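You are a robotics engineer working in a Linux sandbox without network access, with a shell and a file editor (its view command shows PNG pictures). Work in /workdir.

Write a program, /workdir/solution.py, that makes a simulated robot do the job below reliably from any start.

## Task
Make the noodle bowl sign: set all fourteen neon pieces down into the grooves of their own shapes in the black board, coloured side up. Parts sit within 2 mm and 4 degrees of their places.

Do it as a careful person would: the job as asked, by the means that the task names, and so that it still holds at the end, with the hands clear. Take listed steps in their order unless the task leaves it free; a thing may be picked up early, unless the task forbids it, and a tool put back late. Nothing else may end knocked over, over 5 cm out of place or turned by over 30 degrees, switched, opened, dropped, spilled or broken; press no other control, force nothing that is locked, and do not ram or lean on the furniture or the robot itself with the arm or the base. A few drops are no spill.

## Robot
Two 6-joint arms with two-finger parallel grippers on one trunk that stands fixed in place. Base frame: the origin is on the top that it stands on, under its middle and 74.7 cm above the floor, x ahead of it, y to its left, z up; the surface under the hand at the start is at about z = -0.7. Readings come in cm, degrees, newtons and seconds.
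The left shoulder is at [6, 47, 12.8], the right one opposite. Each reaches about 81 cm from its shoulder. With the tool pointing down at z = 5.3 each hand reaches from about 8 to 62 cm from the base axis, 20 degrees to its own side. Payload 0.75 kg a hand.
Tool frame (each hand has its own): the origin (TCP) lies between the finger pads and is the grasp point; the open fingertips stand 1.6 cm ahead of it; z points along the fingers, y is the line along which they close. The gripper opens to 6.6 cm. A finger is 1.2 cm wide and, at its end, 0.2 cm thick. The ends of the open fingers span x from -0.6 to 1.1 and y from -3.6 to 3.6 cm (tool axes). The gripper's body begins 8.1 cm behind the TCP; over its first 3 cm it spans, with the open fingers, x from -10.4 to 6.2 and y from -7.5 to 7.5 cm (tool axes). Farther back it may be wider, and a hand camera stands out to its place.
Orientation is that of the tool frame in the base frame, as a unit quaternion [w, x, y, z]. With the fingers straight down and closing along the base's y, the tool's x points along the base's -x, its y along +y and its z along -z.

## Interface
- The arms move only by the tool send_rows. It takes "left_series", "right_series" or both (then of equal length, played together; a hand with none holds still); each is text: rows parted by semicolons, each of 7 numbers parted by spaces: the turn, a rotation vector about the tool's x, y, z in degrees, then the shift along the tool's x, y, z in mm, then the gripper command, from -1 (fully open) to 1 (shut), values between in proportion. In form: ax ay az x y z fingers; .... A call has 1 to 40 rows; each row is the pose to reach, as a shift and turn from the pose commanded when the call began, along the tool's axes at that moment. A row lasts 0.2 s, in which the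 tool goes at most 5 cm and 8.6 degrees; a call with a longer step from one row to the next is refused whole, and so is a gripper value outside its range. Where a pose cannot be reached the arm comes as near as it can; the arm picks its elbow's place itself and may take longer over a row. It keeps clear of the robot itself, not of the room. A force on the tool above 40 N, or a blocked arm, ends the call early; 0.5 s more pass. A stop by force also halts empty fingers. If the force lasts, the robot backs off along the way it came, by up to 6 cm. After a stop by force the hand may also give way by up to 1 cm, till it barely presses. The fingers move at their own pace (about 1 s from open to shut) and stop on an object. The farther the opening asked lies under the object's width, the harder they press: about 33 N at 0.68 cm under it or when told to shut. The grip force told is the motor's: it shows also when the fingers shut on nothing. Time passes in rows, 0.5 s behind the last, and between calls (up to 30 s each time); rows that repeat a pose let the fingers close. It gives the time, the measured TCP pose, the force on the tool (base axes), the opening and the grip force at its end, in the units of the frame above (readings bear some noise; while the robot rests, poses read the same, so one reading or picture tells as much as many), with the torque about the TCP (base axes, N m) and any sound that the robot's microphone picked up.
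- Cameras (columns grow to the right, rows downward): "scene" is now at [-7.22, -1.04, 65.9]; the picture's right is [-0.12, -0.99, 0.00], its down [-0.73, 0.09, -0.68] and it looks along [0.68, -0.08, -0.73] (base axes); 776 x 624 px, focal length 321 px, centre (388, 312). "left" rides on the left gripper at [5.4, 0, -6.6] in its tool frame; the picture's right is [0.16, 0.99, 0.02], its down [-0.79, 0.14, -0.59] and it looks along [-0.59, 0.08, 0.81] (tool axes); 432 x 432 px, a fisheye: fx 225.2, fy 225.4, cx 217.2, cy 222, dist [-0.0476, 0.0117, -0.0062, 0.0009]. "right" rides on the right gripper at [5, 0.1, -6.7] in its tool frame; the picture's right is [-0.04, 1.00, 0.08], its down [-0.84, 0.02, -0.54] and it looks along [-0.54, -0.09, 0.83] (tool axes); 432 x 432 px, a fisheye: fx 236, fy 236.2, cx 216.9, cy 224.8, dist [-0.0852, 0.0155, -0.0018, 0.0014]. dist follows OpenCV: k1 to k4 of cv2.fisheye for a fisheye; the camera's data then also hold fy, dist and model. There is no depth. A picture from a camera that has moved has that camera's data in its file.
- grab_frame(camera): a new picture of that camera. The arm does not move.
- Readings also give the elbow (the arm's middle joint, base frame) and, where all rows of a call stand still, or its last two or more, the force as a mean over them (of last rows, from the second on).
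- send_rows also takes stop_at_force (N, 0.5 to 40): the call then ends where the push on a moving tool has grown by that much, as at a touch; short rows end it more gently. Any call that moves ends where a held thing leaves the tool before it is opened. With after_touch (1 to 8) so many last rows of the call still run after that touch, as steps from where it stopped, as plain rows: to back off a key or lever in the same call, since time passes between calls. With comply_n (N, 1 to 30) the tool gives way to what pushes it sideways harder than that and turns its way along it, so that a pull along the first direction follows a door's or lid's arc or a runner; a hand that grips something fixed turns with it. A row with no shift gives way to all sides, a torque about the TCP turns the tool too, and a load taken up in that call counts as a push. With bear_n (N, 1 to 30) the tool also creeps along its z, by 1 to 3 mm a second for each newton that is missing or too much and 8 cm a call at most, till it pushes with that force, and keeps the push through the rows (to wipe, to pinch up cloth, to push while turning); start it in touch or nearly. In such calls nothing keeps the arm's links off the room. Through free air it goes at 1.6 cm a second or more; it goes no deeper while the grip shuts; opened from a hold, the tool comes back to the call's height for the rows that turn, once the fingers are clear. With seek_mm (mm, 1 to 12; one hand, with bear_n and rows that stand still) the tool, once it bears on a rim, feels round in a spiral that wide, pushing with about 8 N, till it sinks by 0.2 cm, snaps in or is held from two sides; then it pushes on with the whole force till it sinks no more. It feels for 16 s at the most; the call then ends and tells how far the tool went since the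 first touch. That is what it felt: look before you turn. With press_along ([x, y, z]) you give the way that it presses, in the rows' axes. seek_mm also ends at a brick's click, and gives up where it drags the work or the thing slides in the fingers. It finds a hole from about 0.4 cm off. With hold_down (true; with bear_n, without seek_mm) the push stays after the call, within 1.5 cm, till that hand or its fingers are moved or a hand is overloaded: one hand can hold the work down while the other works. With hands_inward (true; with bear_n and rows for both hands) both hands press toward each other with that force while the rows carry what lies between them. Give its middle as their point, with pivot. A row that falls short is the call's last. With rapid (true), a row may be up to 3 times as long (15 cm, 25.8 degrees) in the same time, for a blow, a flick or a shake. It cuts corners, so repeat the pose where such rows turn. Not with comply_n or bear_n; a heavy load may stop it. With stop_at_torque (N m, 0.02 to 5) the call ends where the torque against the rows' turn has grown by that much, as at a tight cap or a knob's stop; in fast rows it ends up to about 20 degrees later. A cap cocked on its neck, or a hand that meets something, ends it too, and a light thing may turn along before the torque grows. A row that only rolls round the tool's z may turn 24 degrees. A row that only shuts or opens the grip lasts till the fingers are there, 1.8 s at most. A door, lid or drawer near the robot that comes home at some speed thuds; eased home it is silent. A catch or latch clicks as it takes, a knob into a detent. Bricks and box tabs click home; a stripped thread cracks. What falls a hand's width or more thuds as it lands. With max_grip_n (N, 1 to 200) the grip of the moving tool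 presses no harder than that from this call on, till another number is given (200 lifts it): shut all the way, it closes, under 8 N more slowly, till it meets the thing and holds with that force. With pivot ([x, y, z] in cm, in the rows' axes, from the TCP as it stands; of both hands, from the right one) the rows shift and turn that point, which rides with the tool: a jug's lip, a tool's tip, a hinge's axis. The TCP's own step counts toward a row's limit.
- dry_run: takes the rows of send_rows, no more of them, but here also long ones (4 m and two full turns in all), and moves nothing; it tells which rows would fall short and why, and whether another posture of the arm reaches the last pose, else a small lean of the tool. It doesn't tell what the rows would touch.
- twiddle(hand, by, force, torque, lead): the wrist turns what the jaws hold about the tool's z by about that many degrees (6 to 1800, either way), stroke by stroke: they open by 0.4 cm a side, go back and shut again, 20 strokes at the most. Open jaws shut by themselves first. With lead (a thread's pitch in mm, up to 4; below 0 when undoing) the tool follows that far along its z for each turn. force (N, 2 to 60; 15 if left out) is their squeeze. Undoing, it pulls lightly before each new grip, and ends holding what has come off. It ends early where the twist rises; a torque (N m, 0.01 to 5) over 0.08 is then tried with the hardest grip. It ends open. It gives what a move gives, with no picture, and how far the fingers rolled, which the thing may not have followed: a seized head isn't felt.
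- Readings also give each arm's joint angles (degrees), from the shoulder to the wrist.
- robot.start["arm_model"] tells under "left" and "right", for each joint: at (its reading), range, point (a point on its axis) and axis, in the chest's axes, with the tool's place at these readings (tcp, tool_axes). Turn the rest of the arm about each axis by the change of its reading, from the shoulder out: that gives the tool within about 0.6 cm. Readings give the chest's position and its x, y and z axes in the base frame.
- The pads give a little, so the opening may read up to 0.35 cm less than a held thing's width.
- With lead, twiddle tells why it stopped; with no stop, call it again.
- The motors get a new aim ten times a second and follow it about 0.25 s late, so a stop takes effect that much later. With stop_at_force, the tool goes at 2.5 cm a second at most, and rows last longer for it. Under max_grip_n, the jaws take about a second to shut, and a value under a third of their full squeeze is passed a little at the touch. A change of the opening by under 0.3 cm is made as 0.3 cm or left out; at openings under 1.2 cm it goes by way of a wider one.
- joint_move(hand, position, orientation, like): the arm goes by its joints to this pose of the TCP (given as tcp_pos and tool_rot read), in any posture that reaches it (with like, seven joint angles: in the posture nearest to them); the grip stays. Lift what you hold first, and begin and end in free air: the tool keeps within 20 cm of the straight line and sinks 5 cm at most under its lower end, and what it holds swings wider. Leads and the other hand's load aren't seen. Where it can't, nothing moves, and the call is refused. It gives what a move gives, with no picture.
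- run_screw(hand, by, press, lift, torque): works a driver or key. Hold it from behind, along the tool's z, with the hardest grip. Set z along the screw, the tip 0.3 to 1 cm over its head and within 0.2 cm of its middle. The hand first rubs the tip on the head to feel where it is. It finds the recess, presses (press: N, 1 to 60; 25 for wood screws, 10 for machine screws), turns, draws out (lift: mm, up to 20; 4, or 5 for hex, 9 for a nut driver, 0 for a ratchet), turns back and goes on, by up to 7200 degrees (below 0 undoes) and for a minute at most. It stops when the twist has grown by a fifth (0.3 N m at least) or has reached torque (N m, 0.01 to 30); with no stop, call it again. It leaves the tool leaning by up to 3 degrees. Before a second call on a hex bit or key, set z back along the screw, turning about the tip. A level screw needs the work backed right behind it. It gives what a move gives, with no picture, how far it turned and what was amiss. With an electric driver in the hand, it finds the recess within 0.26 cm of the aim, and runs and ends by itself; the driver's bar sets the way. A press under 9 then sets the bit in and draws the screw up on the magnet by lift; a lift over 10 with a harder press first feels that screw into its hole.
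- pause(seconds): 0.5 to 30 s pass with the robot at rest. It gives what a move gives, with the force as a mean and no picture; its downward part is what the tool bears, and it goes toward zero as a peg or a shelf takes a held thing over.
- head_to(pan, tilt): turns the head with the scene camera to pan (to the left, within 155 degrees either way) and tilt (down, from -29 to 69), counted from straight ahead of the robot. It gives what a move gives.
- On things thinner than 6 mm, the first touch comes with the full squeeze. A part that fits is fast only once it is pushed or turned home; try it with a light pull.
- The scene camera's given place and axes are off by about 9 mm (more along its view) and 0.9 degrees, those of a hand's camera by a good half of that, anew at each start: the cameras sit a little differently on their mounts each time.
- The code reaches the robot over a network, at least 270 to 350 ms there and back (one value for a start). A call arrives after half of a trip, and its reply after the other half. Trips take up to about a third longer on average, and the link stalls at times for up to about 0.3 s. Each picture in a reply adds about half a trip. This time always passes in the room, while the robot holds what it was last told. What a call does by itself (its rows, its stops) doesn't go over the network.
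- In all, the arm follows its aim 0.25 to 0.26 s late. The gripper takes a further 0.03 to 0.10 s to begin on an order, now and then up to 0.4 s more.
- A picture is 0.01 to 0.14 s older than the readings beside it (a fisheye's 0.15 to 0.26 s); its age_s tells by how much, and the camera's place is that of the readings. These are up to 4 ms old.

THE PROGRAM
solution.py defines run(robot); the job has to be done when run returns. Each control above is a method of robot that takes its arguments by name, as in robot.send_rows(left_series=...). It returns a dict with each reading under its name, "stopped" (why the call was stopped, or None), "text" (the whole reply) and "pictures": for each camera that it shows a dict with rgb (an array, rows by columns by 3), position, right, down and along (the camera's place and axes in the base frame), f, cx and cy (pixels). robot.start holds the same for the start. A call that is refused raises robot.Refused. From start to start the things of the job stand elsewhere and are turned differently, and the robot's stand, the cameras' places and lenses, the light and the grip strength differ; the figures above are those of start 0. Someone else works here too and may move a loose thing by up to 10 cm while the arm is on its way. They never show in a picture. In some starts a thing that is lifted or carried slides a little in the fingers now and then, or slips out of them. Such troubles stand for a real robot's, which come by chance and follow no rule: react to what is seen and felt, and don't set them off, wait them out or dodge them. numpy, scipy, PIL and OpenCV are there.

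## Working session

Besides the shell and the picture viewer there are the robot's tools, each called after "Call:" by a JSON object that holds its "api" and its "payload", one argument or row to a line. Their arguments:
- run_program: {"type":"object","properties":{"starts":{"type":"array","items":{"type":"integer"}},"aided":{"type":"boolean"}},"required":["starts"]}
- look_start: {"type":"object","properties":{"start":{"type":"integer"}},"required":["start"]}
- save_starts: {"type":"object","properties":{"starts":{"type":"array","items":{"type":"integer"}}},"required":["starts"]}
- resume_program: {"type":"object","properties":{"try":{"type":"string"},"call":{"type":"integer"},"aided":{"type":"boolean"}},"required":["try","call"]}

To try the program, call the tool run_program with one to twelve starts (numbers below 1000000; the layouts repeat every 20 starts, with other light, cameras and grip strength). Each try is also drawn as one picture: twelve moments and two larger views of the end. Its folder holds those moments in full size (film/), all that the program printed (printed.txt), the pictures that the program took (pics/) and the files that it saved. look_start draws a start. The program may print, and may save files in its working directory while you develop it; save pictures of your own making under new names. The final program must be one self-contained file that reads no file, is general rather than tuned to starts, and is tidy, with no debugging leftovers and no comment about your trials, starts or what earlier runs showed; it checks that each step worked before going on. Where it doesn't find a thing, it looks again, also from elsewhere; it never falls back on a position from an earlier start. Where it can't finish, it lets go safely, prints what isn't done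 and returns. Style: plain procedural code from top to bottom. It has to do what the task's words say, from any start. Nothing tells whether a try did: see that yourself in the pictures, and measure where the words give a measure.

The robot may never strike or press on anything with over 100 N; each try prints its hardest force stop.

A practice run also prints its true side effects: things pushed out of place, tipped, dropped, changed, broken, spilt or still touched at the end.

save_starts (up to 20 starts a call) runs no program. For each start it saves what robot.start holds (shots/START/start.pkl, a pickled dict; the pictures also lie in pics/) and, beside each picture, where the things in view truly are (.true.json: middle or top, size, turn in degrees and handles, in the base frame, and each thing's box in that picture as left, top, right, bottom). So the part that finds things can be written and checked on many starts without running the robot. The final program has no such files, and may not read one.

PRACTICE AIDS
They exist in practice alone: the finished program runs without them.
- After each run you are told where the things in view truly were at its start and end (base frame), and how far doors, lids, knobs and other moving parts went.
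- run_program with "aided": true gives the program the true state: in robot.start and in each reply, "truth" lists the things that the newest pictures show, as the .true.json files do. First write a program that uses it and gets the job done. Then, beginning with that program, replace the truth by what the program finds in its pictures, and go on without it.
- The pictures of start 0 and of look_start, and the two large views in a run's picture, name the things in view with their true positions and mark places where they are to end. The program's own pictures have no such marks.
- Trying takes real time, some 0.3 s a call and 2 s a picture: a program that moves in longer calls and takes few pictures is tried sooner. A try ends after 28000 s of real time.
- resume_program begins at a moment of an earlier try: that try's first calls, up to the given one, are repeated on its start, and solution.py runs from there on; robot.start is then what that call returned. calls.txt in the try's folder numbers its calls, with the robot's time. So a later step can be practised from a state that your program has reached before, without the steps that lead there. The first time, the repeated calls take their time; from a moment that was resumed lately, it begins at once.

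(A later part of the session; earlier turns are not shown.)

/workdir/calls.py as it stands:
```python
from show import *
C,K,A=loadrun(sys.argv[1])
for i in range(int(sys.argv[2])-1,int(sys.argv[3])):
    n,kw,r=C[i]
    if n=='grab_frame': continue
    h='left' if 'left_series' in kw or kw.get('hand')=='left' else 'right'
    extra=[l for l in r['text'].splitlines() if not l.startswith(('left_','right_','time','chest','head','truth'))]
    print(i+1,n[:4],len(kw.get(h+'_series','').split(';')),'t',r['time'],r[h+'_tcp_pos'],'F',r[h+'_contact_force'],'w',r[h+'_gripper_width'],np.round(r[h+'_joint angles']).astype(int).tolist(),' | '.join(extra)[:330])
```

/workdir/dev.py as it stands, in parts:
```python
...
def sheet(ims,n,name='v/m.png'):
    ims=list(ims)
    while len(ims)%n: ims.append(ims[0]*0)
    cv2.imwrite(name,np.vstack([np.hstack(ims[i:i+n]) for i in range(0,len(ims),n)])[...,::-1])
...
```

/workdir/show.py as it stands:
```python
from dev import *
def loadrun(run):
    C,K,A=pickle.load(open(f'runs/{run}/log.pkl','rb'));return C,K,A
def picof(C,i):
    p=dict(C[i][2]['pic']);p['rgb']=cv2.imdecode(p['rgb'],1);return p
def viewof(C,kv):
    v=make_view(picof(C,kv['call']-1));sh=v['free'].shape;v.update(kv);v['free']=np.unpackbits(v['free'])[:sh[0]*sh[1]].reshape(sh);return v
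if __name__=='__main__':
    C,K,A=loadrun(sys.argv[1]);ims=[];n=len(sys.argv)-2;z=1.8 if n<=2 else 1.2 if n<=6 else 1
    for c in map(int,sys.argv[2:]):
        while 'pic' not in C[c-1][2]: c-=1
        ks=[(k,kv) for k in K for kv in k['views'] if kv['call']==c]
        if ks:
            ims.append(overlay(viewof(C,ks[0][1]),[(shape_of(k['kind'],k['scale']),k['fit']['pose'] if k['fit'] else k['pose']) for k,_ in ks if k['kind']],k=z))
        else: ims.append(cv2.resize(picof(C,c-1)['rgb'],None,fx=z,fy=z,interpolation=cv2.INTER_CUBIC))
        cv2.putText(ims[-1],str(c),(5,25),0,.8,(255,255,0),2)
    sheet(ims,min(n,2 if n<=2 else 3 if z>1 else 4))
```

Call:
{"api": "run_program", "payload": {
  "starts": [2,5,19,14,11,16],
  "aided": true
}}

```text
start 2: the program ran to its end; ended at 2930 s after 1648 calls; force stops 0; side effects: none; picture: runs/011_start2/film.png
truly, at the start (base frame, cm): grooved sign board middle [41.7, 3.1, 0.0], turned 14.0 degrees; neon bowl arc middle [46.2, 37.9, 0.7], turned -88.0 degrees; neon rim bar middle [37.1, -34.2, 0.7], turned -2.0 degrees; neon foot bar middle [26.3, 36.5, 0.7], turned 60.0 degrees; neon zigzag middle [40.8, 32.4, 0.7], turned 100.0 degrees; neon steam wave middle [35.0, 41.0, 0.7], turned 67.0 degrees; neon steam wave middle [32.7, 35.1, 0.7], turned -64.0 degrees; neon steam wave middle [35.9, 29.1, 0.7], turned 10.0 degrees; neon chopstick bar middle [44.9, -27.4, 0.7], turned -166.0 degrees; neon chopstick bar middle [28.8, -30.7, 0.7], turned -163.0 degrees; neon long bar middle [35.0, -38.4, 0.7], turned -174.0 degrees; neon letter p middle [36.0, -24.0, 0.7], turned -33.0 degrees; neon letter h middle [25.3, -22.6, 0.7], turned 125.0 degrees; neon letter o middle [43.1,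 -21.5, 0.7], turned -167.0 degrees; neon accent hook middle [26.7, 28.7, 0.7], turned -21.0 degrees; brown parts tray middle [35.3, -29.2, 0.1], turned -86.0 degrees
truly, at the end (base frame, cm): grooved sign board middle [41.7, 3.1, 0.0], turned 14.0 degrees; neon bowl arc middle [29.9, 1.3, 1.5], turned -76.0 degrees; neon rim bar middle [41.0, -6.6, 1.2], turned 122.0 degrees; neon foot bar middle [38.3, -11.7, 0.9], turned 13.0 degrees; neon zigzag middle [31.5, 1.1, 1.5], turned -77.0 degrees; neon steam wave middle [43.4, 8.8, 1.5], turned 44.0 degrees; neon steam wave middle [42.0, 1.6, 1.5], turned -124.0 degrees; neon steam wave middle [32.9, 8.3, 0.9], turned 14.0 degrees; neon chopstick bar middle [41.6, -2.6, 3.4], turned -16.0 degrees; neon chopstick bar middle [38.1, 10.8, 0.9], turned 82.0 degrees; neon long bar middle [45.0, -7.1, 1.5], turned 128.0 degrees; neon letter p middle [52.5, 16.6, 0.9], turned 13.0 degrees; neon letter h middle [54.4, 8.0, 0.9], turned -166.0 degrees; neon letter o middle [58.0, -4.0, 0.9], turned 14.0 degrees; neon accent hook middle [55.5, 1.6, 0.9], turned 14.0 degrees; white jumper lead middle [32.6, 58.4, 0.1]
The foot bar slipped out of the fingers.
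The rim bar slipped out of the fingers.
The zigzag slipped out of the fingers.
The steam wave slipped out of the fingers.
The chopstick slipped out of the fingers.
The letter O slipped out of the fingers.
The long bar slipped out of the fingers.
The chopstick slipped out of the fingers.
Not done, not seated: bowl arc, rim bar, long bar, chopstick, zigzag, steam wave, steam wave
calls 1648 real 2352

start 5: the program ran to its end; ended at 1758 s after 849 calls; force stops 0; side effects: none; picture: runs/011_start5/film.png
truly, at the start (base frame, cm): grooved sign board middle [36.4, 8.9, -0.2], turned -84.0 degrees; neon bowl arc middle [47.3, 43.7, 0.6], turned 100.0 degrees; neon rim bar middle [45.6, -28.9, 0.6], turned -168.0 degrees; neon foot bar middle [25.9, 43.8, 0.6], turned 88.0 degrees; neon zigzag middle [39.4, 42.0, 0.6], turned 90.0 degrees; neon steam wave middle [32.6, 49.4, 0.6], turned -116.0 degrees; neon steam wave middle [30.5, 42.8, 0.6], turned 42.0 degrees; neon steam wave middle [31.8, 36.0, 0.6], turned 65.0 degrees; neon chopstick bar middle [47.3, -24.5, 0.6], turned -171.0 degrees; neon chopstick bar middle [33.6, -28.1, 0.6], turned -175.0 degrees; neon long bar middle [41.5, -33.1, 0.6], turned -170.0 degrees; neon letter p middle [49.7, -16.7, 0.6], turned 32.0 degrees; neon letter h middle [40.6, -19.2, 0.6], turned -110.0 degrees; neon letter o middle [30.5, -22.6, 0.6], turned -66.0 degrees; neon accent hook middle [23.8, 36.6, 0.6], turned -77.0 degrees; brown parts tray middle [41.2, -25.6, -0.1], turned -80.0 degrees
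truly, at the end (base frame, cm): grooved sign board middle [36.3, 8.9, -0.2], turned -84.0 degrees; neon bowl arc middle [27.9, 15.3, 0.8], turned -84.0 degrees; neon rim bar middle [34.9, 16.1, 0.8], turned 96.0 degrees; neon foot bar middle [26.6, 46.6, 0.2], turned 121.0 degrees; neon zigzag middle [30.3, 15.6, 0.8], turned -84.0 degrees; neon steam wave middle [45.2, 21.9, 0.8], turned 96.0 degrees; neon steam wave middle [42.4, 25.7, 0.8], turned -84.0 degrees; neon steam wave middle [43.3, 17.6, 0.8], turned 96.0 degrees; neon chopstick bar middle [44.7, 7.8, 0.8], turned 159.0 degrees; neon chopstick bar middle [45.1, 11.4, 0.8], turned 165.0 degrees; neon long bar middle [37.2, 0.5, 0.8], turned 6.0 degrees; neon letter p middle [49.1, -4.5, 0.8], turned -84.0 degrees; neon letter h middle [39.8, -5.4, 0.8], turned 96.0 degrees; neon letter o middle [26.6, -7.5, 0.8], turned -84.0 degrees; neon accent hook middle [32.9, -5.7, 0.8], turned -83.0 degrees; yellow jumper plug middle [31.5, -52.8, 0.2], turned -80.0 degrees
The chopstick slipped out of the fingers.
The chopstick slipped out of the fingers.
The letter H slipped out of the fingers.
The letter O slipped out of the fingers.
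The letter P slipped out of the fingers.
The rim bar slipped out of the fingers.
Not done, not seated: foot bar
calls 849 real 1467

start 19: the program ran to its end; ended at 2276 s after 1167 calls; force stops 0; side effects: none; picture: runs/011_start19/film.png
truly, at the start (base frame, cm): grooved sign board middle [45.6, 5.6, -0.4], turned -169.0 degrees; neon bowl arc middle [46.7, 38.2, 0.4], turned -97.0 degrees; neon rim bar middle [41.9, -32.6, 0.4], turned -178.0 degrees; neon foot bar middle [23.2, 42.0, 0.4], turned 72.0 degrees; neon zigzag middle [38.6, 35.6, 0.4], turned 97.0 degrees; neon steam wave middle [34.1, 45.5, 0.4], turned 93.0 degrees; neon steam wave middle [29.6, 38.6, 0.4], turned -171.0 degrees; neon steam wave middle [32.8, 30.8, 0.4], turned -34.0 degrees; neon chopstick bar middle [48.2, -27.9, 0.4], turned -5.0 degrees; neon chopstick bar middle [31.9, -29.5, 0.4], turned -168.0 degrees; neon long bar middle [39.9, -38.0, 0.4], turned -174.0 degrees; neon letter p middle [51.7, -20.1, 0.4], turned 171.0 degrees; neon letter h middle [40.0, -21.7, 0.4], turned 175.0 degrees; neon letter o middle [27.6, -22.9, 0.4], turned 7.0 degrees; neon accent hook middle [24.2, 29.8, 0.4], turned 86.0 degrees; grey parts tray middle [38.1, 38.2, -0.2], turned -85.0 degrees
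truly, at the end (base frame, cm): grooved sign board middle [45.6, 5.6, -0.4], turned -169.0 degrees; neon bowl arc middle [50.9, 13.9, 0.6], turned -169.0 degrees; neon rim bar middle [47.6, -7.6, 1.5], turned 176.0 degrees; neon foot bar middle [49.8, 20.1, 0.6], turned 10.0 degrees; neon zigzag middle [51.3, 11.6, 0.6], turned -170.0 degrees; neon steam wave middle [58.3, -1.7, 0.6], turned -168.0 degrees; neon steam wave middle [61.7, 1.2, 0.6], turned 10.0 degrees; neon steam wave middle [54.1, -0.1, 0.6], turned -170.0 degrees; neon chopstick bar middle [47.7, -17.7, 0.9], turned -87.0 degrees; neon chopstick bar middle [40.2, -7.4, 0.8], turned 93.0 degrees; neon long bar middle [40.3, 5.5, 0.8], turned 118.0 degrees; neon letter p middle [34.1, -7.1, 0.6], turned -170.0 degrees; neon letter h middle [32.7, 1.5, 0.6], turned 10.0 degrees; neon letter o middle [29.9, 13.6, 0.6], turned -169.0 degrees; neon accent hook middle [31.9, 7.9, 0.6], turned -170.0 degrees; yellow jumper plug middle [31.9, -56.7, 0.1], turned -112.0 degrees
The zigzag slipped out of the fingers.
The foot bar slipped out of the fingers.
The chopstick slipped out of the fingers.
The chopstick slipped out of the fingers.
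The long bar slipped out of the fingers.
The letter O slipped out of the fingers.
The rim bar slipped out of the fingers.
Not done, not seated: rim bar, long bar, chopstick, chopstick
calls 1167 real 1852

start 14: the program ran to its end; ended at 2187 s after 1086 calls; force stops 0; side effects: none; picture: runs/011_start14/film.png
truly, at the start (base frame, cm): grooved sign board middle [40.4, 2.5, 0.5], turned 177.0 degrees; neon bowl arc middle [46.9, 36.3, 1.2], turned 73.0 degrees; neon rim bar middle [43.2, -36.6, 1.2], turned -171.0 degrees; neon foot bar middle [24.0, 38.6, 1.2], turned 88.0 degrees; neon zigzag middle [37.9, 35.0, 1.2], turned 80.0 degrees; neon steam wave middle [30.0, 43.3, 1.2], turned -29.0 degrees; neon steam wave middle [31.4, 35.6, 1.2], turned 83.0 degrees; neon steam wave middle [30.4, 31.6, 1.2], turned 61.0 degrees; neon chopstick bar middle [49.0, -30.7, 1.2], turned 174.0 degrees; neon chopstick bar middle [31.4, -35.3, 1.2], turned -146.0 degrees; neon long bar middle [39.1, -40.3, 1.2], turned -173.0 degrees; neon letter p middle [40.1, -24.4, 1.2], turned 77.0 degrees; neon letter h middle [49.8, -24.6, 1.2], turned 39.0 degrees; neon letter o middle [27.2, -27.2, 1.2], turned 126.0 degrees; neon accent hook middle [23.7, 31.3, 1.2], turned -81.0 degrees; grey parts tray middle [37.0, 35.6, 0.6], turned -91.0 degrees
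truly, at the end (base frame, cm): 
The foot bar slipped out of the fingers.
The zigzag slipped out of the fingers.
The letter H slipped out of the fingers.
The chopstick slipped out of the fingers.
The chopstick slipped out of the fingers.
The steam wave slipped out of the fingers.
The rim bar slipped out of the fingers.
The long bar slipped out of the fingers.
Not done, not seated: foot bar, zigzag, steam wave
calls 1086 real 1670

start 11: the program ran to its end; ended at 1740 s after 869 calls; force stops 0; side effects: none; picture: runs/011_start11/film.png
truly, at the start (base frame, cm): grooved sign board middle [43.2, -6.1, 0.0], turned -94.0 degrees; neon bowl arc middle [51.5, 29.5, 0.7], turned -100.0 degrees; neon rim bar middle [38.4, -42.8, 0.7], turned -178.0 degrees; neon foot bar middle [28.7, 34.2, 0.7], turned 60.0 degrees; neon zigzag middle [43.7, 27.1, 0.7], turned -104.0 degrees; neon steam wave middle [36.3, 35.5, 0.7], turned -28.0 degrees; neon steam wave middle [35.4, 29.7, 0.7], turned 97.0 degrees; neon steam wave middle [35.4, 25.5, 0.7], turned 76.0 degrees; neon chopstick bar middle [45.9, -39.5, 0.7], turned -176.0 degrees; neon chopstick bar middle [28.6, -40.3, 0.7], turned 26.0 degrees; neon long bar middle [37.5, -45.7, 0.7], turned -178.0 degrees; neon letter p middle [46.5, -32.6, 0.7], turned -141.0 degrees; neon letter h middle [37.0, -32.4, 0.7], turned 68.0 degrees; neon letter o middle [27.6, -32.0, 0.7], turned 112.0 degrees; neon accent hook middle [28.3, 24.9, 0.7], turned 50.0 degrees; brown parts tray middle [36.7, -38.2, 0.1], turned -93.0 degrees
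truly, at the end (base frame, cm): grooved sign board middle [43.2, -6.2, 0.0], turned -94.0 degrees; neon bowl arc middle [36.4, 1.2, 0.9], turned -94.0 degrees; neon rim bar middle [43.0, 0.8, 0.9], turned 86.0 degrees; neon foot bar middle [30.0, 1.6, 0.9], turned -94.0 degrees; neon zigzag middle [38.7, 1.1, 0.9], turned -94.0 degrees; neon steam wave middle [51.7, 8.7, 0.9], turned -94.0 degrees; neon steam wave middle [53.8, 4.6, 0.9], turned 86.0 degrees; neon steam wave middle [45.8, 16.1, 0.5], turned 8.0 degrees; neon chopstick bar middle [51.8, -5.2, 0.9], turned -26.0 degrees; neon chopstick bar middle [50.7, -8.5, 0.9], turned 149.0 degrees; neon long bar middle [42.7, -14.1, 0.9], turned 176.0 degrees; neon letter p middle [53.0, -20.9, 0.9], turned -94.0 degrees; neon letter h middle [44.1, -20.1, 0.9], turned -94.0 degrees; neon letter o middle [31.3, -19.8, 0.9], turned -94.0 degrees; neon accent hook middle [37.4, -19.2, 0.9], turned -94.0 degrees; red jumper plug middle [28.2, 59.5, 0.4], turned -81.0 degrees
The letter H slipped out of the fingers.
The long bar slipped out of the fingers.
The rim bar slipped out of the fingers.
The letter P slipped out of the fingers.
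The foot bar slipped out of the fingers.
The steam wave slipped out of the fingers.
The bowl arc slipped out of the fingers.
The steam wave slipped out of the fingers.
Not done, not seated: rim bar, steam wave
calls 869 real 1419

start 16: the program ran to its end; ended at 2267 s after 1204 calls; force stops 0; side effects: none; picture: runs/011_start16/film.png
truly, at the start (base frame, cm): grooved sign board middle [38.9, -3.5, 0.4], turned -85.0 degrees; neon bowl arc middle [46.7, 30.7, 1.2], turned 86.0 degrees; neon rim bar middle [43.2, -42.3, 1.2], turned 2.0 degrees; neon foot bar middle [23.4, 33.1, 1.2], turned -79.0 degrees; neon zigzag middle [37.9, 28.5, 1.2], turned 91.0 degrees; neon steam wave middle [30.3, 38.0, 1.2], turned -109.0 degrees; neon steam wave middle [30.7, 32.4, 1.2], turned -59.0 degrees; neon steam wave middle [30.3, 24.9, 1.2], turned 100.0 degrees; neon chopstick bar middle [49.7, -38.7, 1.2], turned -177.0 degrees; neon chopstick bar middle [33.5, -38.7, 1.2], turned -177.0 degrees; neon long bar middle [40.2, -45.9, 1.2], turned -1.0 degrees; neon letter p middle [50.3, -33.3, 1.2], turned -101.0 degrees; neon letter h middle [41.3, -33.0, 1.2], turned 94.0 degrees; neon letter o middle [30.1, -32.1, 1.2], turned -12.0 degrees; neon accent hook middle [23.9, 22.4, 1.2], turned -29.0 degrees; grey parts tray middle [36.0, 30.3, 0.5], turned -86.0 degrees
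truly, at the end (base frame, cm): grooved sign board middle [38.9, -3.5, 0.4], turned -85.0 degrees; neon bowl arc middle [30.5, 3.1, 1.4], turned -85.0 degrees; neon rim bar middle [37.5, 3.9, 1.4], turned 95.0 degrees; neon foot bar middle [25.4, 24.8, 0.8], turned -131.0 degrees; neon zigzag middle [32.9, 3.4, 1.4], turned -85.0 degrees; neon steam wave middle [45.3, 13.6, 1.4], turned -85.0 degrees; neon steam wave middle [48.1, 9.6, 1.4], turned -84.0 degrees; neon steam wave middle [46.1, 5.2, 1.4], turned -85.0 degrees; neon chopstick bar middle [47.3, -4.5, 1.4], turned 158.0 degrees; neon chopstick bar middle [43.6, -11.4, 1.7], turned -45.0 degrees; neon long bar middle [40.2, -45.9, 1.2], turned -1.0 degrees; neon letter p middle [28.6, -8.7, 2.1], turned 95.0 degrees; neon letter h middle [42.1, -18.0, 1.4], turned -85.0 degrees; neon letter o middle [28.7, -19.8, 1.4], turned -85.0 degrees; neon accent hook middle [35.0, -18.1, 1.4], turned -86.0 degrees; red jumper plug middle [27.7, 55.5, 0.8], turned -47.0 degrees
The letter O slipped out of the fingers.
The chopstick slipped out of the fingers.
The chopstick slipped out of the fingers.
The foot bar slipped out of the fingers.
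The bowl arc slipped out of the fingers.
The letter P slipped out of the fingers.
Not done, not seated: foot bar, long bar, chopstick, letter P
calls 1204 real 1821
```

```bash
cd /workdir && cat > drops.py <<'E'
from show import *
for d in sorted(sum((glob.glob(f'runs/{a}*') for a in sys.argv[1:]),[])):
    N=open(d+'/notes.txt').read().splitlines();C,K,A=loadrun(d[5:]);print('#',d)
    seen=set();out=[]
    for i,c in enumerate(C):
        if 'pic' in c[2]:
            for x in c[2].get('truth',[]):
                if x['name'].startswith('neon') and x['tilt']>4:
                    key=(x['name'],round(x['tilt']/10),round(x['centre'][0]/2),round(x['centre'][1]/2))
                    if key not in seen and c[2][c[1]['camera']+'_gripper_width' if c[1]['camera']!='scene' else 'x'] if False else key not in seen:
                        w=[cc[2][c[1]['camera']+'_gripper_width'] for cc in C[:i] if c[1]['camera']+'_gripper_width' in cc[2]]
                        if w and w[-1]>5: seen.add(key);out.append('%d %s t%d z%.1f'%(i+1,x['name'][5:],x['tilt'],x['centre'][2]))
    print('  drops',[l.split()[0]+' '+' '.join(l.split()[3:-2]) for l in N if 'FORCED' in l])
    print('  ',' | '.join(out))
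E
python3 drops.py 011
```

```text
# runs/011_start11
  drops ['128 letter H', '178 long bar', '198 rim bar', '301 letter P', '438 foot bar', '520 steam wave', '624 bowl arc', '792 steam wave']
   526 steam wave t90 z0.5
# runs/011_start14
  drops ['104 foot bar', '237 zigzag', '336 letter H', '388 chopstick', '408 chopstick', '604 steam wave', '911 rim bar', '932 long bar']
   110 foot bar t90 z0.5 | 159 foot bar t90 z0.5
# runs/011_start16
  drops ['383 letter O', '403 chopstick', '545 chopstick', '650 foot bar', '883 bowl arc']
   409 chopstick bar t87 z2.6 | 533 chopstick bar t87 z2.5 | 606 rim bar t7 z2.4 | 635 chopstick bar t85 z2.6 | 656 foot bar t90 z0.8 | 716 foot bar t90 z0.8 | 984 letter p t11 z2.7
# runs/011_start19
  drops ['99 zigzag', '173 foot bar', '335 chopstick', '474 chopstick', '641 long bar', '899 letter O', '1010 rim bar']
   341 chopstick bar t89 z0.9 | 383 chopstick bar t89 z0.9 | 480 chopstick bar t90 z0.8 | 550 chopstick bar t90 z0.8 | 647 long bar t6 z2.1 | 934 letter o t19 z2.3 | 963 letter o t16 z2.3 | 993 long bar t90 z0.8 | 1016 rim bar t90 z1.5 | 1037 rim bar t90 z1.5 | 1116 rim bar t84 z1.5 | 1116 long bar t90 z0.8
# runs/011_start2
  drops ['202 foot bar', '417 rim bar', '763 zigzag', '969 steam wave', '1413 chopstick', '1464 letter O', '1522 long bar', '1588 chopstick']
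   423 rim bar t92 z2.1 | 509 rim bar t90 z1.2 | 1419 chopstick bar t12 z3.1 | 1470 letter o t11 z1.3
# runs/011_start5
  drops ['72 chopstick', '131 chopstick', '553 letter H', '638 letter O', '685 letter P', '754 rim bar']
   192 foot bar t90 z0.2 | 397 foot bar t90 z0.2 | 410 foot bar t90 z0.2 | 644 letter o t11 z1.0
```

```bash
cd /workdir && cat > ends.py <<'E'
from show import *
ims=[]
for d in sorted(sum((glob.glob(f'runs/{a}*') for a in sys.argv[1:]),[])):
    C,K,A=loadrun(d[5:]);im=cv2.resize(picof(C,len(C)-1)['rgb'][215:435,130:650],None,fx=1.6,fy=1.6,interpolation=cv2.INTER_CUBIC);cv2.putText(im,d[9:],(5,25),0,.8,(255,255,0),2);ims.append(im)
sheet(ims,2)
E
python3 ends.py 011
```

```text
(no output)
```

View /workdir/v/m.png

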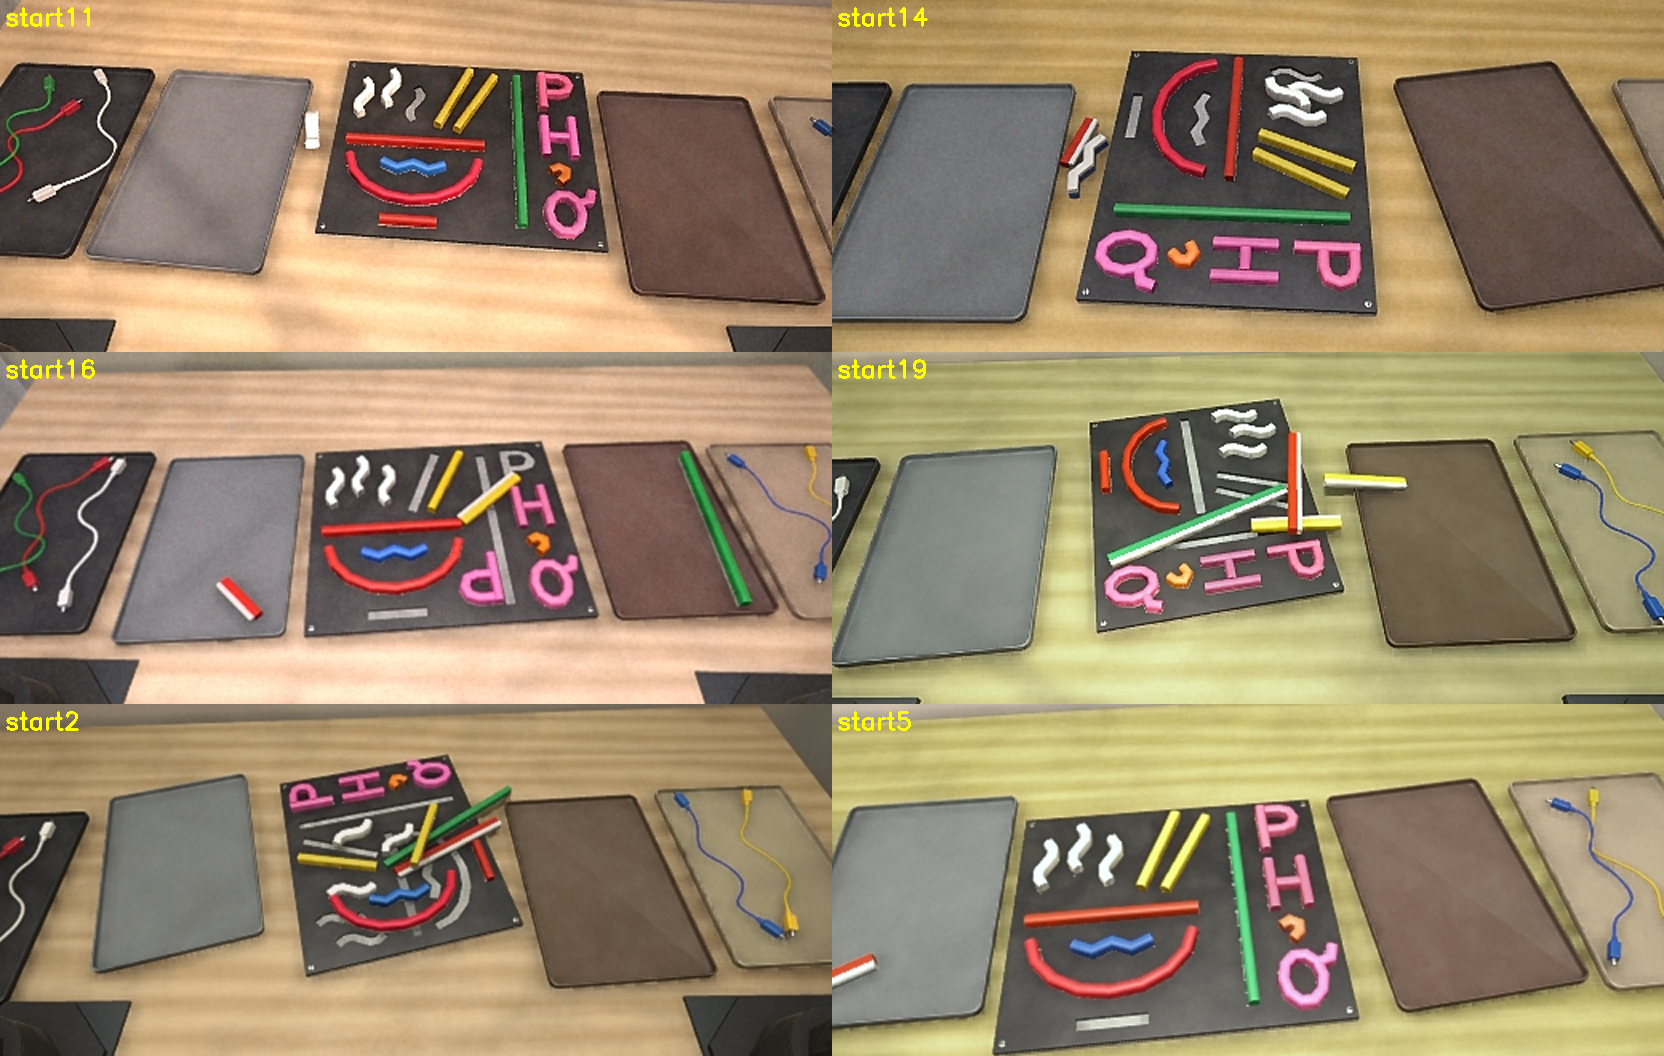

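```bash
cd /workdir && awk '($1>=160 && $1<=215)' runs/011_start5/notes.txt | cut -c1-150; python3 calls.py 011_start5 180 200 | cut -c1-200; python3 - <<'E'
from show import *
C,K,A=loadrun('011_start5');last=None
for i,c in enumerate(C):
    if 'pic' in c[2]:
        for x in c[2].get('truth',[]):
            if 'foot' in x['name'] and (x['centre'],x['tilt'])!=last: last=(x['centre'],x['tilt']);print(i+1,c[2].get('time'),x)
E
```

```text
161 WIGGLE [-0.3 -0.5 -4.6  0.2  0.5 -0.2]
162 press [ 0.5 -0.2 -5.5 -0.1  0.0  0.1]
169 track 1572 1.0 [ 0.1 -0.0 -0.2 -0.0  0.1 -0.1]
169 aimed
169   off chopstick 5 [1.2 2.0 2.3] 0
169   off chopstick 4 [0.9 1.5 1.9] 0
174 aimed
174 ===== accent hook left 13 4.7 tilt 0 18 lean 0 [-28.8  -9.2  -0.8]
176 close True 70 0.93 1.0 1.0 [0.3 0.3 0.2 0.0 0.0 0.3]
183 shut 3.47 [-0.2 -0.1 -1.0 -0.0  0.2 -0.3]
184 STOPPED short  row 9 (row 9: joint 6 at its end (1 is at the shoulder); short by 0.2 cm and 6.0 degrees)
184 PUT FAILED, back
199 aimed
199 NOT SEATED
204 aimed
204 ===== accent hook left 13 4.8 tilt 0 18 lean 0 [-28.6  -9.2  -0.8]
207 close True 74 0.95 1.0 1.0 [0.2 0.2 0.4 0.0 0.0 0.0]
211 shut 3.49 [0.1 0.2 0.0 0.0 0.1 0.3]
212 STOPPED short  row 9 (row 9: joint 6 at its end (1 is at the shoulder); short by 0.3 cm and 6.0 degrees)
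212 PUT FAILED, back
180 send 2 t 384.3 [23.51, 37.17, 2.19] F [-1.7, -0.5, 16.3] w 4.61 [13, -10, 0, 148, 22, 49, 146] left joints allow a turn about the tool's z of: [320.0, -30.0]
181 send 2 t 385.5 [23.36, 37.38, 1.85] F [1.6, -4.0, 10.5] w 4.68 [13, -10, 0, 148, 22, 48, 146] left joints allow a turn about the tool's z of: [320.0, -30.0]
182 send 2 t 386.8 [23.27, 37.61, 1.93] F [-0.9, -1.8, -6.3] w 4.73 [12, -10, 0, 148, 22, 50, 146] left joints allow a turn about the tool's z of: [320.0, -30.0]
183 send 3 t 388.4 [23.39, 37.52, 2.05] F [-0.1, -1.6, 0.8] w 3.47 [12, -10, 0, 148, 22, 49, 146] left joints allow a turn about the tool's z of: [320.0, -30.0]
184 send 40 t 391.1 [23.21, 36.92, 5.44] F [-0.3, 2.3, -5.2] w 3.44 [28, -20, 0, 146, 3, 53, 175] left hand out of reach, approached as far as the arm can: row 9 (row 9: joint 6 at its end (1 is at th
185 send 8 t 393.5 [23.28, 36.78, 5.97] F [0.0, -1.8, -3.9] w 3.44 [31, -21, 0, 145, 0, 54, 166] left joints allow a turn about the tool's z of: [340.0, -10.0]
186 join 1 t 394.5 [23.43, 36.85, 6.0] F [2.0, -3.7, 2.3] w 3.44 [30, -21, 0, 146, 0, 54, 166] 
187 send 10 t 397.3 [23.41, 37.43, 2.15] F [-1.6, 0.0, 11.2] w 3.44 [12, -10, 0, 148, 22, 50, 147] left joints allow a turn about the tool's z of: [320.0, -30.0]
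188 send 2 t 398.5 [23.42, 37.43, 2.16] F [-0.7, 1.6, -2.3] w 3.44 [12, -10, 0, 148, 22, 50, 147] left joints allow a turn about the tool's z of: [320.0, -20.0]
189 send 3 t 400.1 [23.45, 37.51, 2.14] F [5.2, 0.6, -3.8] w 4.73 [12, -10, 0, 148, 22, 49, 147] left joints allow a turn about the tool's z of: [320.0, -20.0]
190 send 5 t 402.0 [23.34, 37.49, 4.64] F [-0.2, -1.1, -6.8] w 4.73 [12, -15, 0, 146, 20, 56, 149] left joints allow a turn about the tool's z of: [320.0, -20.0]
191 send 9 t 404.6 [27.77, 35.61, 7.03] F [-8.6, 2.5, 0.2] w 6.61 [12, 11, 0, 118, 19, 88, 162] left joints allow a turn about the tool's z of: [330.0, -10.0]
193 send 40 t 413.9 [26.31, 33.2, 7.23] F [2.4, -0.3, -4.3] w 6.61 [28, 8, 0, 117, 7, 85, -94] left joints allow a turn about the tool's z of: [80.0, -270.0]
194 send 13 t 417.4 [26.17, 32.27, 7.2] F [-1.0, 0.8, 2.1] w 6.61 [33, 7, 0, 117, 4, 84, -166] left joints allow a turn about the tool's z of: [10.0, -340.0]
196 send 35 t 425.8 [25.09, 32.03, 15.71] F [1.1, 1.2, -3.2] w 6.61 [39, -8, 0, 115, -1, 92, 54] left joints allow a turn about the tool's z of: [220.0, -120.0]
198 send 8 t 428.8 [23.65, 39.65, 16.11] F [5.6, -2.5, 1.7] w 6.61 [7, -28, 0, 131, 15, 83, 17] left joints allow a turn about the tool's z of: [190.0, -150.0]
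200 send 24 t 435.3 [24.61, 38.03, 8.24] F [-1.0, -0.1, 2.9] w 6.61 [2, -16, 0, 141, 27, 67, 136] left joints allow a turn about the tool's z of: [310.0, -40.0]
6 None {'name': 'neon foot bar', 'centre': [25.9, 43.8, 0.6], 'size': [7.8, 1.3, 2.0], 'yaw': 88.0, 'tilt': 0, 'foot_top_z': [-0.4, 1.6]}
192 None {'name': 'neon foot bar', 'centre': [24.5, 44.6, 0.2], 'size': [7.8, 1.3, 2.0], 'yaw': 126.0, 'tilt': 90, 'foot_top_z': [-0.4, 0.9]}
383 None {'name': 'neon foot bar', 'centre': [24.8, 45.0, 0.2], 'size': [7.8, 1.3, 2.0], 'yaw': 125.0, 'tilt': 90, 'foot_top_z': [-0.4, 0.9]}
397 None {'name': 'neon foot bar', 'centre': [25.0, 45.3, 0.2], 'size': [7.8, 1.3, 2.0], 'yaw': 124.0, 'tilt': 90, 'foot_top_z': [-0.4, 0.9]}
410 None {'name': 'neon foot bar', 'centre': [25.2, 45.5, 0.2], 'size': [7.8, 1.3, 2.0], 'yaw': 124.0, 'tilt': 90, 'foot_top_z': [-0.4, 0.9]}
425 None {'name': 'neon foot bar', 'centre': [25.5, 45.8, 0.2], 'size': [7.8, 1.3, 2.0], 'yaw': 123.0, 'tilt': 90, 'foot_top_z': [-0.4, 0.9]}
440 None {'name': 'neon foot bar', 'centre': [25.7, 46.0, 0.2], 'size': [7.8, 1.3, 2.0], 'yaw': 122.0, 'tilt': 90, 'foot_top_z': [-0.4, 0.9]}
455 None {'name': 'neon foot bar', 'centre': [26.0, 46.2, 0.2], 'size': [7.8, 1.3, 2.0], 'yaw': 121.0, 'tilt': 90, 'foot_top_z': [-0.4, 0.9]}
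470 None {'name': 'neon foot bar', 'centre': [26.3, 46.4, 0.2], 'size': [7.8, 1.3, 2.0], 'yaw': 121.0, 'tilt': 90, 'foot_top_z': [-0.4, 0.9]}
485 None {'name': 'neon foot bar', 'centre': [26.6, 46.6, 0.2], 'size': [7.8, 1.3, 2.0], 'yaw': 121.0, 'tilt': 90, 'foot_top_z': [-0.4, 0.9]}
```

```bash
cd /workdir && python3 calls.py 011_start5 175 184 | cut -c1-120;  python3 - <<'E'
from show import *
C,K,A=loadrun('011_start5')
print(C[183][1]['left_series'].split(';')[:12])
for i in (171,173,175,191):
    print(i+1,[(x['name'][5:],x['centre'],x['yaw']) for x in C[i][2]['truth'] if 'foot' in x['name'] or 'hook' in x['name']])
E
python3 show.py 011_start5 172 174 176 192 202 207
```

```text
175 send 8 t 377.5 [23.5, 37.4, 4.79] F [0.8, -1.0, 1.9] w 6.53 [12, -15, 0, 145, 20, 56, 149] left joints allow a turn 
177 send 3 t 379.7 [23.62, 37.45, 4.73] F [5.6, 0.1, 1.1] w 4.73 [12, -15, 0, 145, 20, 56, 149] left joints allow a turn
178 send 4 t 381.3 [23.44, 37.41, 3.39] F [0.7, -1.7, 4.9] w 4.73 [12, -12, 0, 147, 21, 53, 148] left joints allow a tur
179 send 4 t 383.1 [23.43, 37.22, 2.23] F [-2.4, -1.0, 13.6] w 4.61 [12, -10, 0, 148, 22, 50, 146] left joints allow a t
180 send 2 t 384.3 [23.51, 37.17, 2.19] F [-1.7, -0.5, 16.3] w 4.61 [13, -10, 0, 148, 22, 49, 146] left joints allow a t
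181 send 2 t 385.5 [23.36, 37.38, 1.85] F [1.6, -4.0, 10.5] w 4.68 [13, -10, 0, 148, 22, 48, 146] left joints allow a tu
182 send 2 t 386.8 [23.27, 37.61, 1.93] F [-0.9, -1.8, -6.3] w 4.73 [12, -10, 0, 148, 22, 50, 146] left joints allow a t
183 send 3 t 388.4 [23.39, 37.52, 2.05] F [-0.1, -1.6, 0.8] w 3.47 [12, -10, 0, 148, 22, 49, 146] left joints allow a tu
184 send 40 t 391.1 [23.21, 36.92, 5.44] F [-0.3, 2.3, -5.2] w 3.44 [28, -20, 0, 146, 3, 53, 175] left hand out of reach
['0.174 0.367 -0.016 0.473 2.731 -6.783 1.000', '0.182 0.382 -0.028 0.539 4.191 -11.657 1.000', '0.189 0.397 -0.040 0.601 5.653 -16.532 1.000', '4.465 0.313 -0.294 -1.980 10.471 -19.094 1.000', '8.872 1.231 -0.444 2.719 14.649 -26.501 1.000', '11.022 0.811 3.583 2.661 16.931 -28.789 1.000', '13.163 0.389 7.613 2.602 19.213 -31.077 1.000', '14.522 1.307 1.390 2.723 20.681 -32.505 1.000', '15.852 2.223 -4.839 2.844 22.150 -33.933 1.000', '17.153 3.137 -11.076 2.965 23.618 -35.362 1.000', '17.120 2.560 -11.746 0.486 22.480 -32.622 1.000', '17.120 2.560 -11.746 0.486 22.480 -32.622 1.000']
172 [('foot bar', [25.9, 43.8, 0.6], 88.0), ('accent hook', [23.8, 36.6, 0.6], -77.0)]
174 [('foot bar', [25.9, 43.8, 0.6], 88.0), ('accent hook', [23.8, 36.6, 0.6], -77.0)]
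176 [('foot bar', [25.9, 43.8, 0.6], 88.0), ('accent hook', [23.8, 36.6, 0.6], -77.0)]
192 [('foot bar', [24.5, 44.6, 0.2], 126.0), ('accent hook', [23.9, 36.4, 0.6], -77.0)]
```

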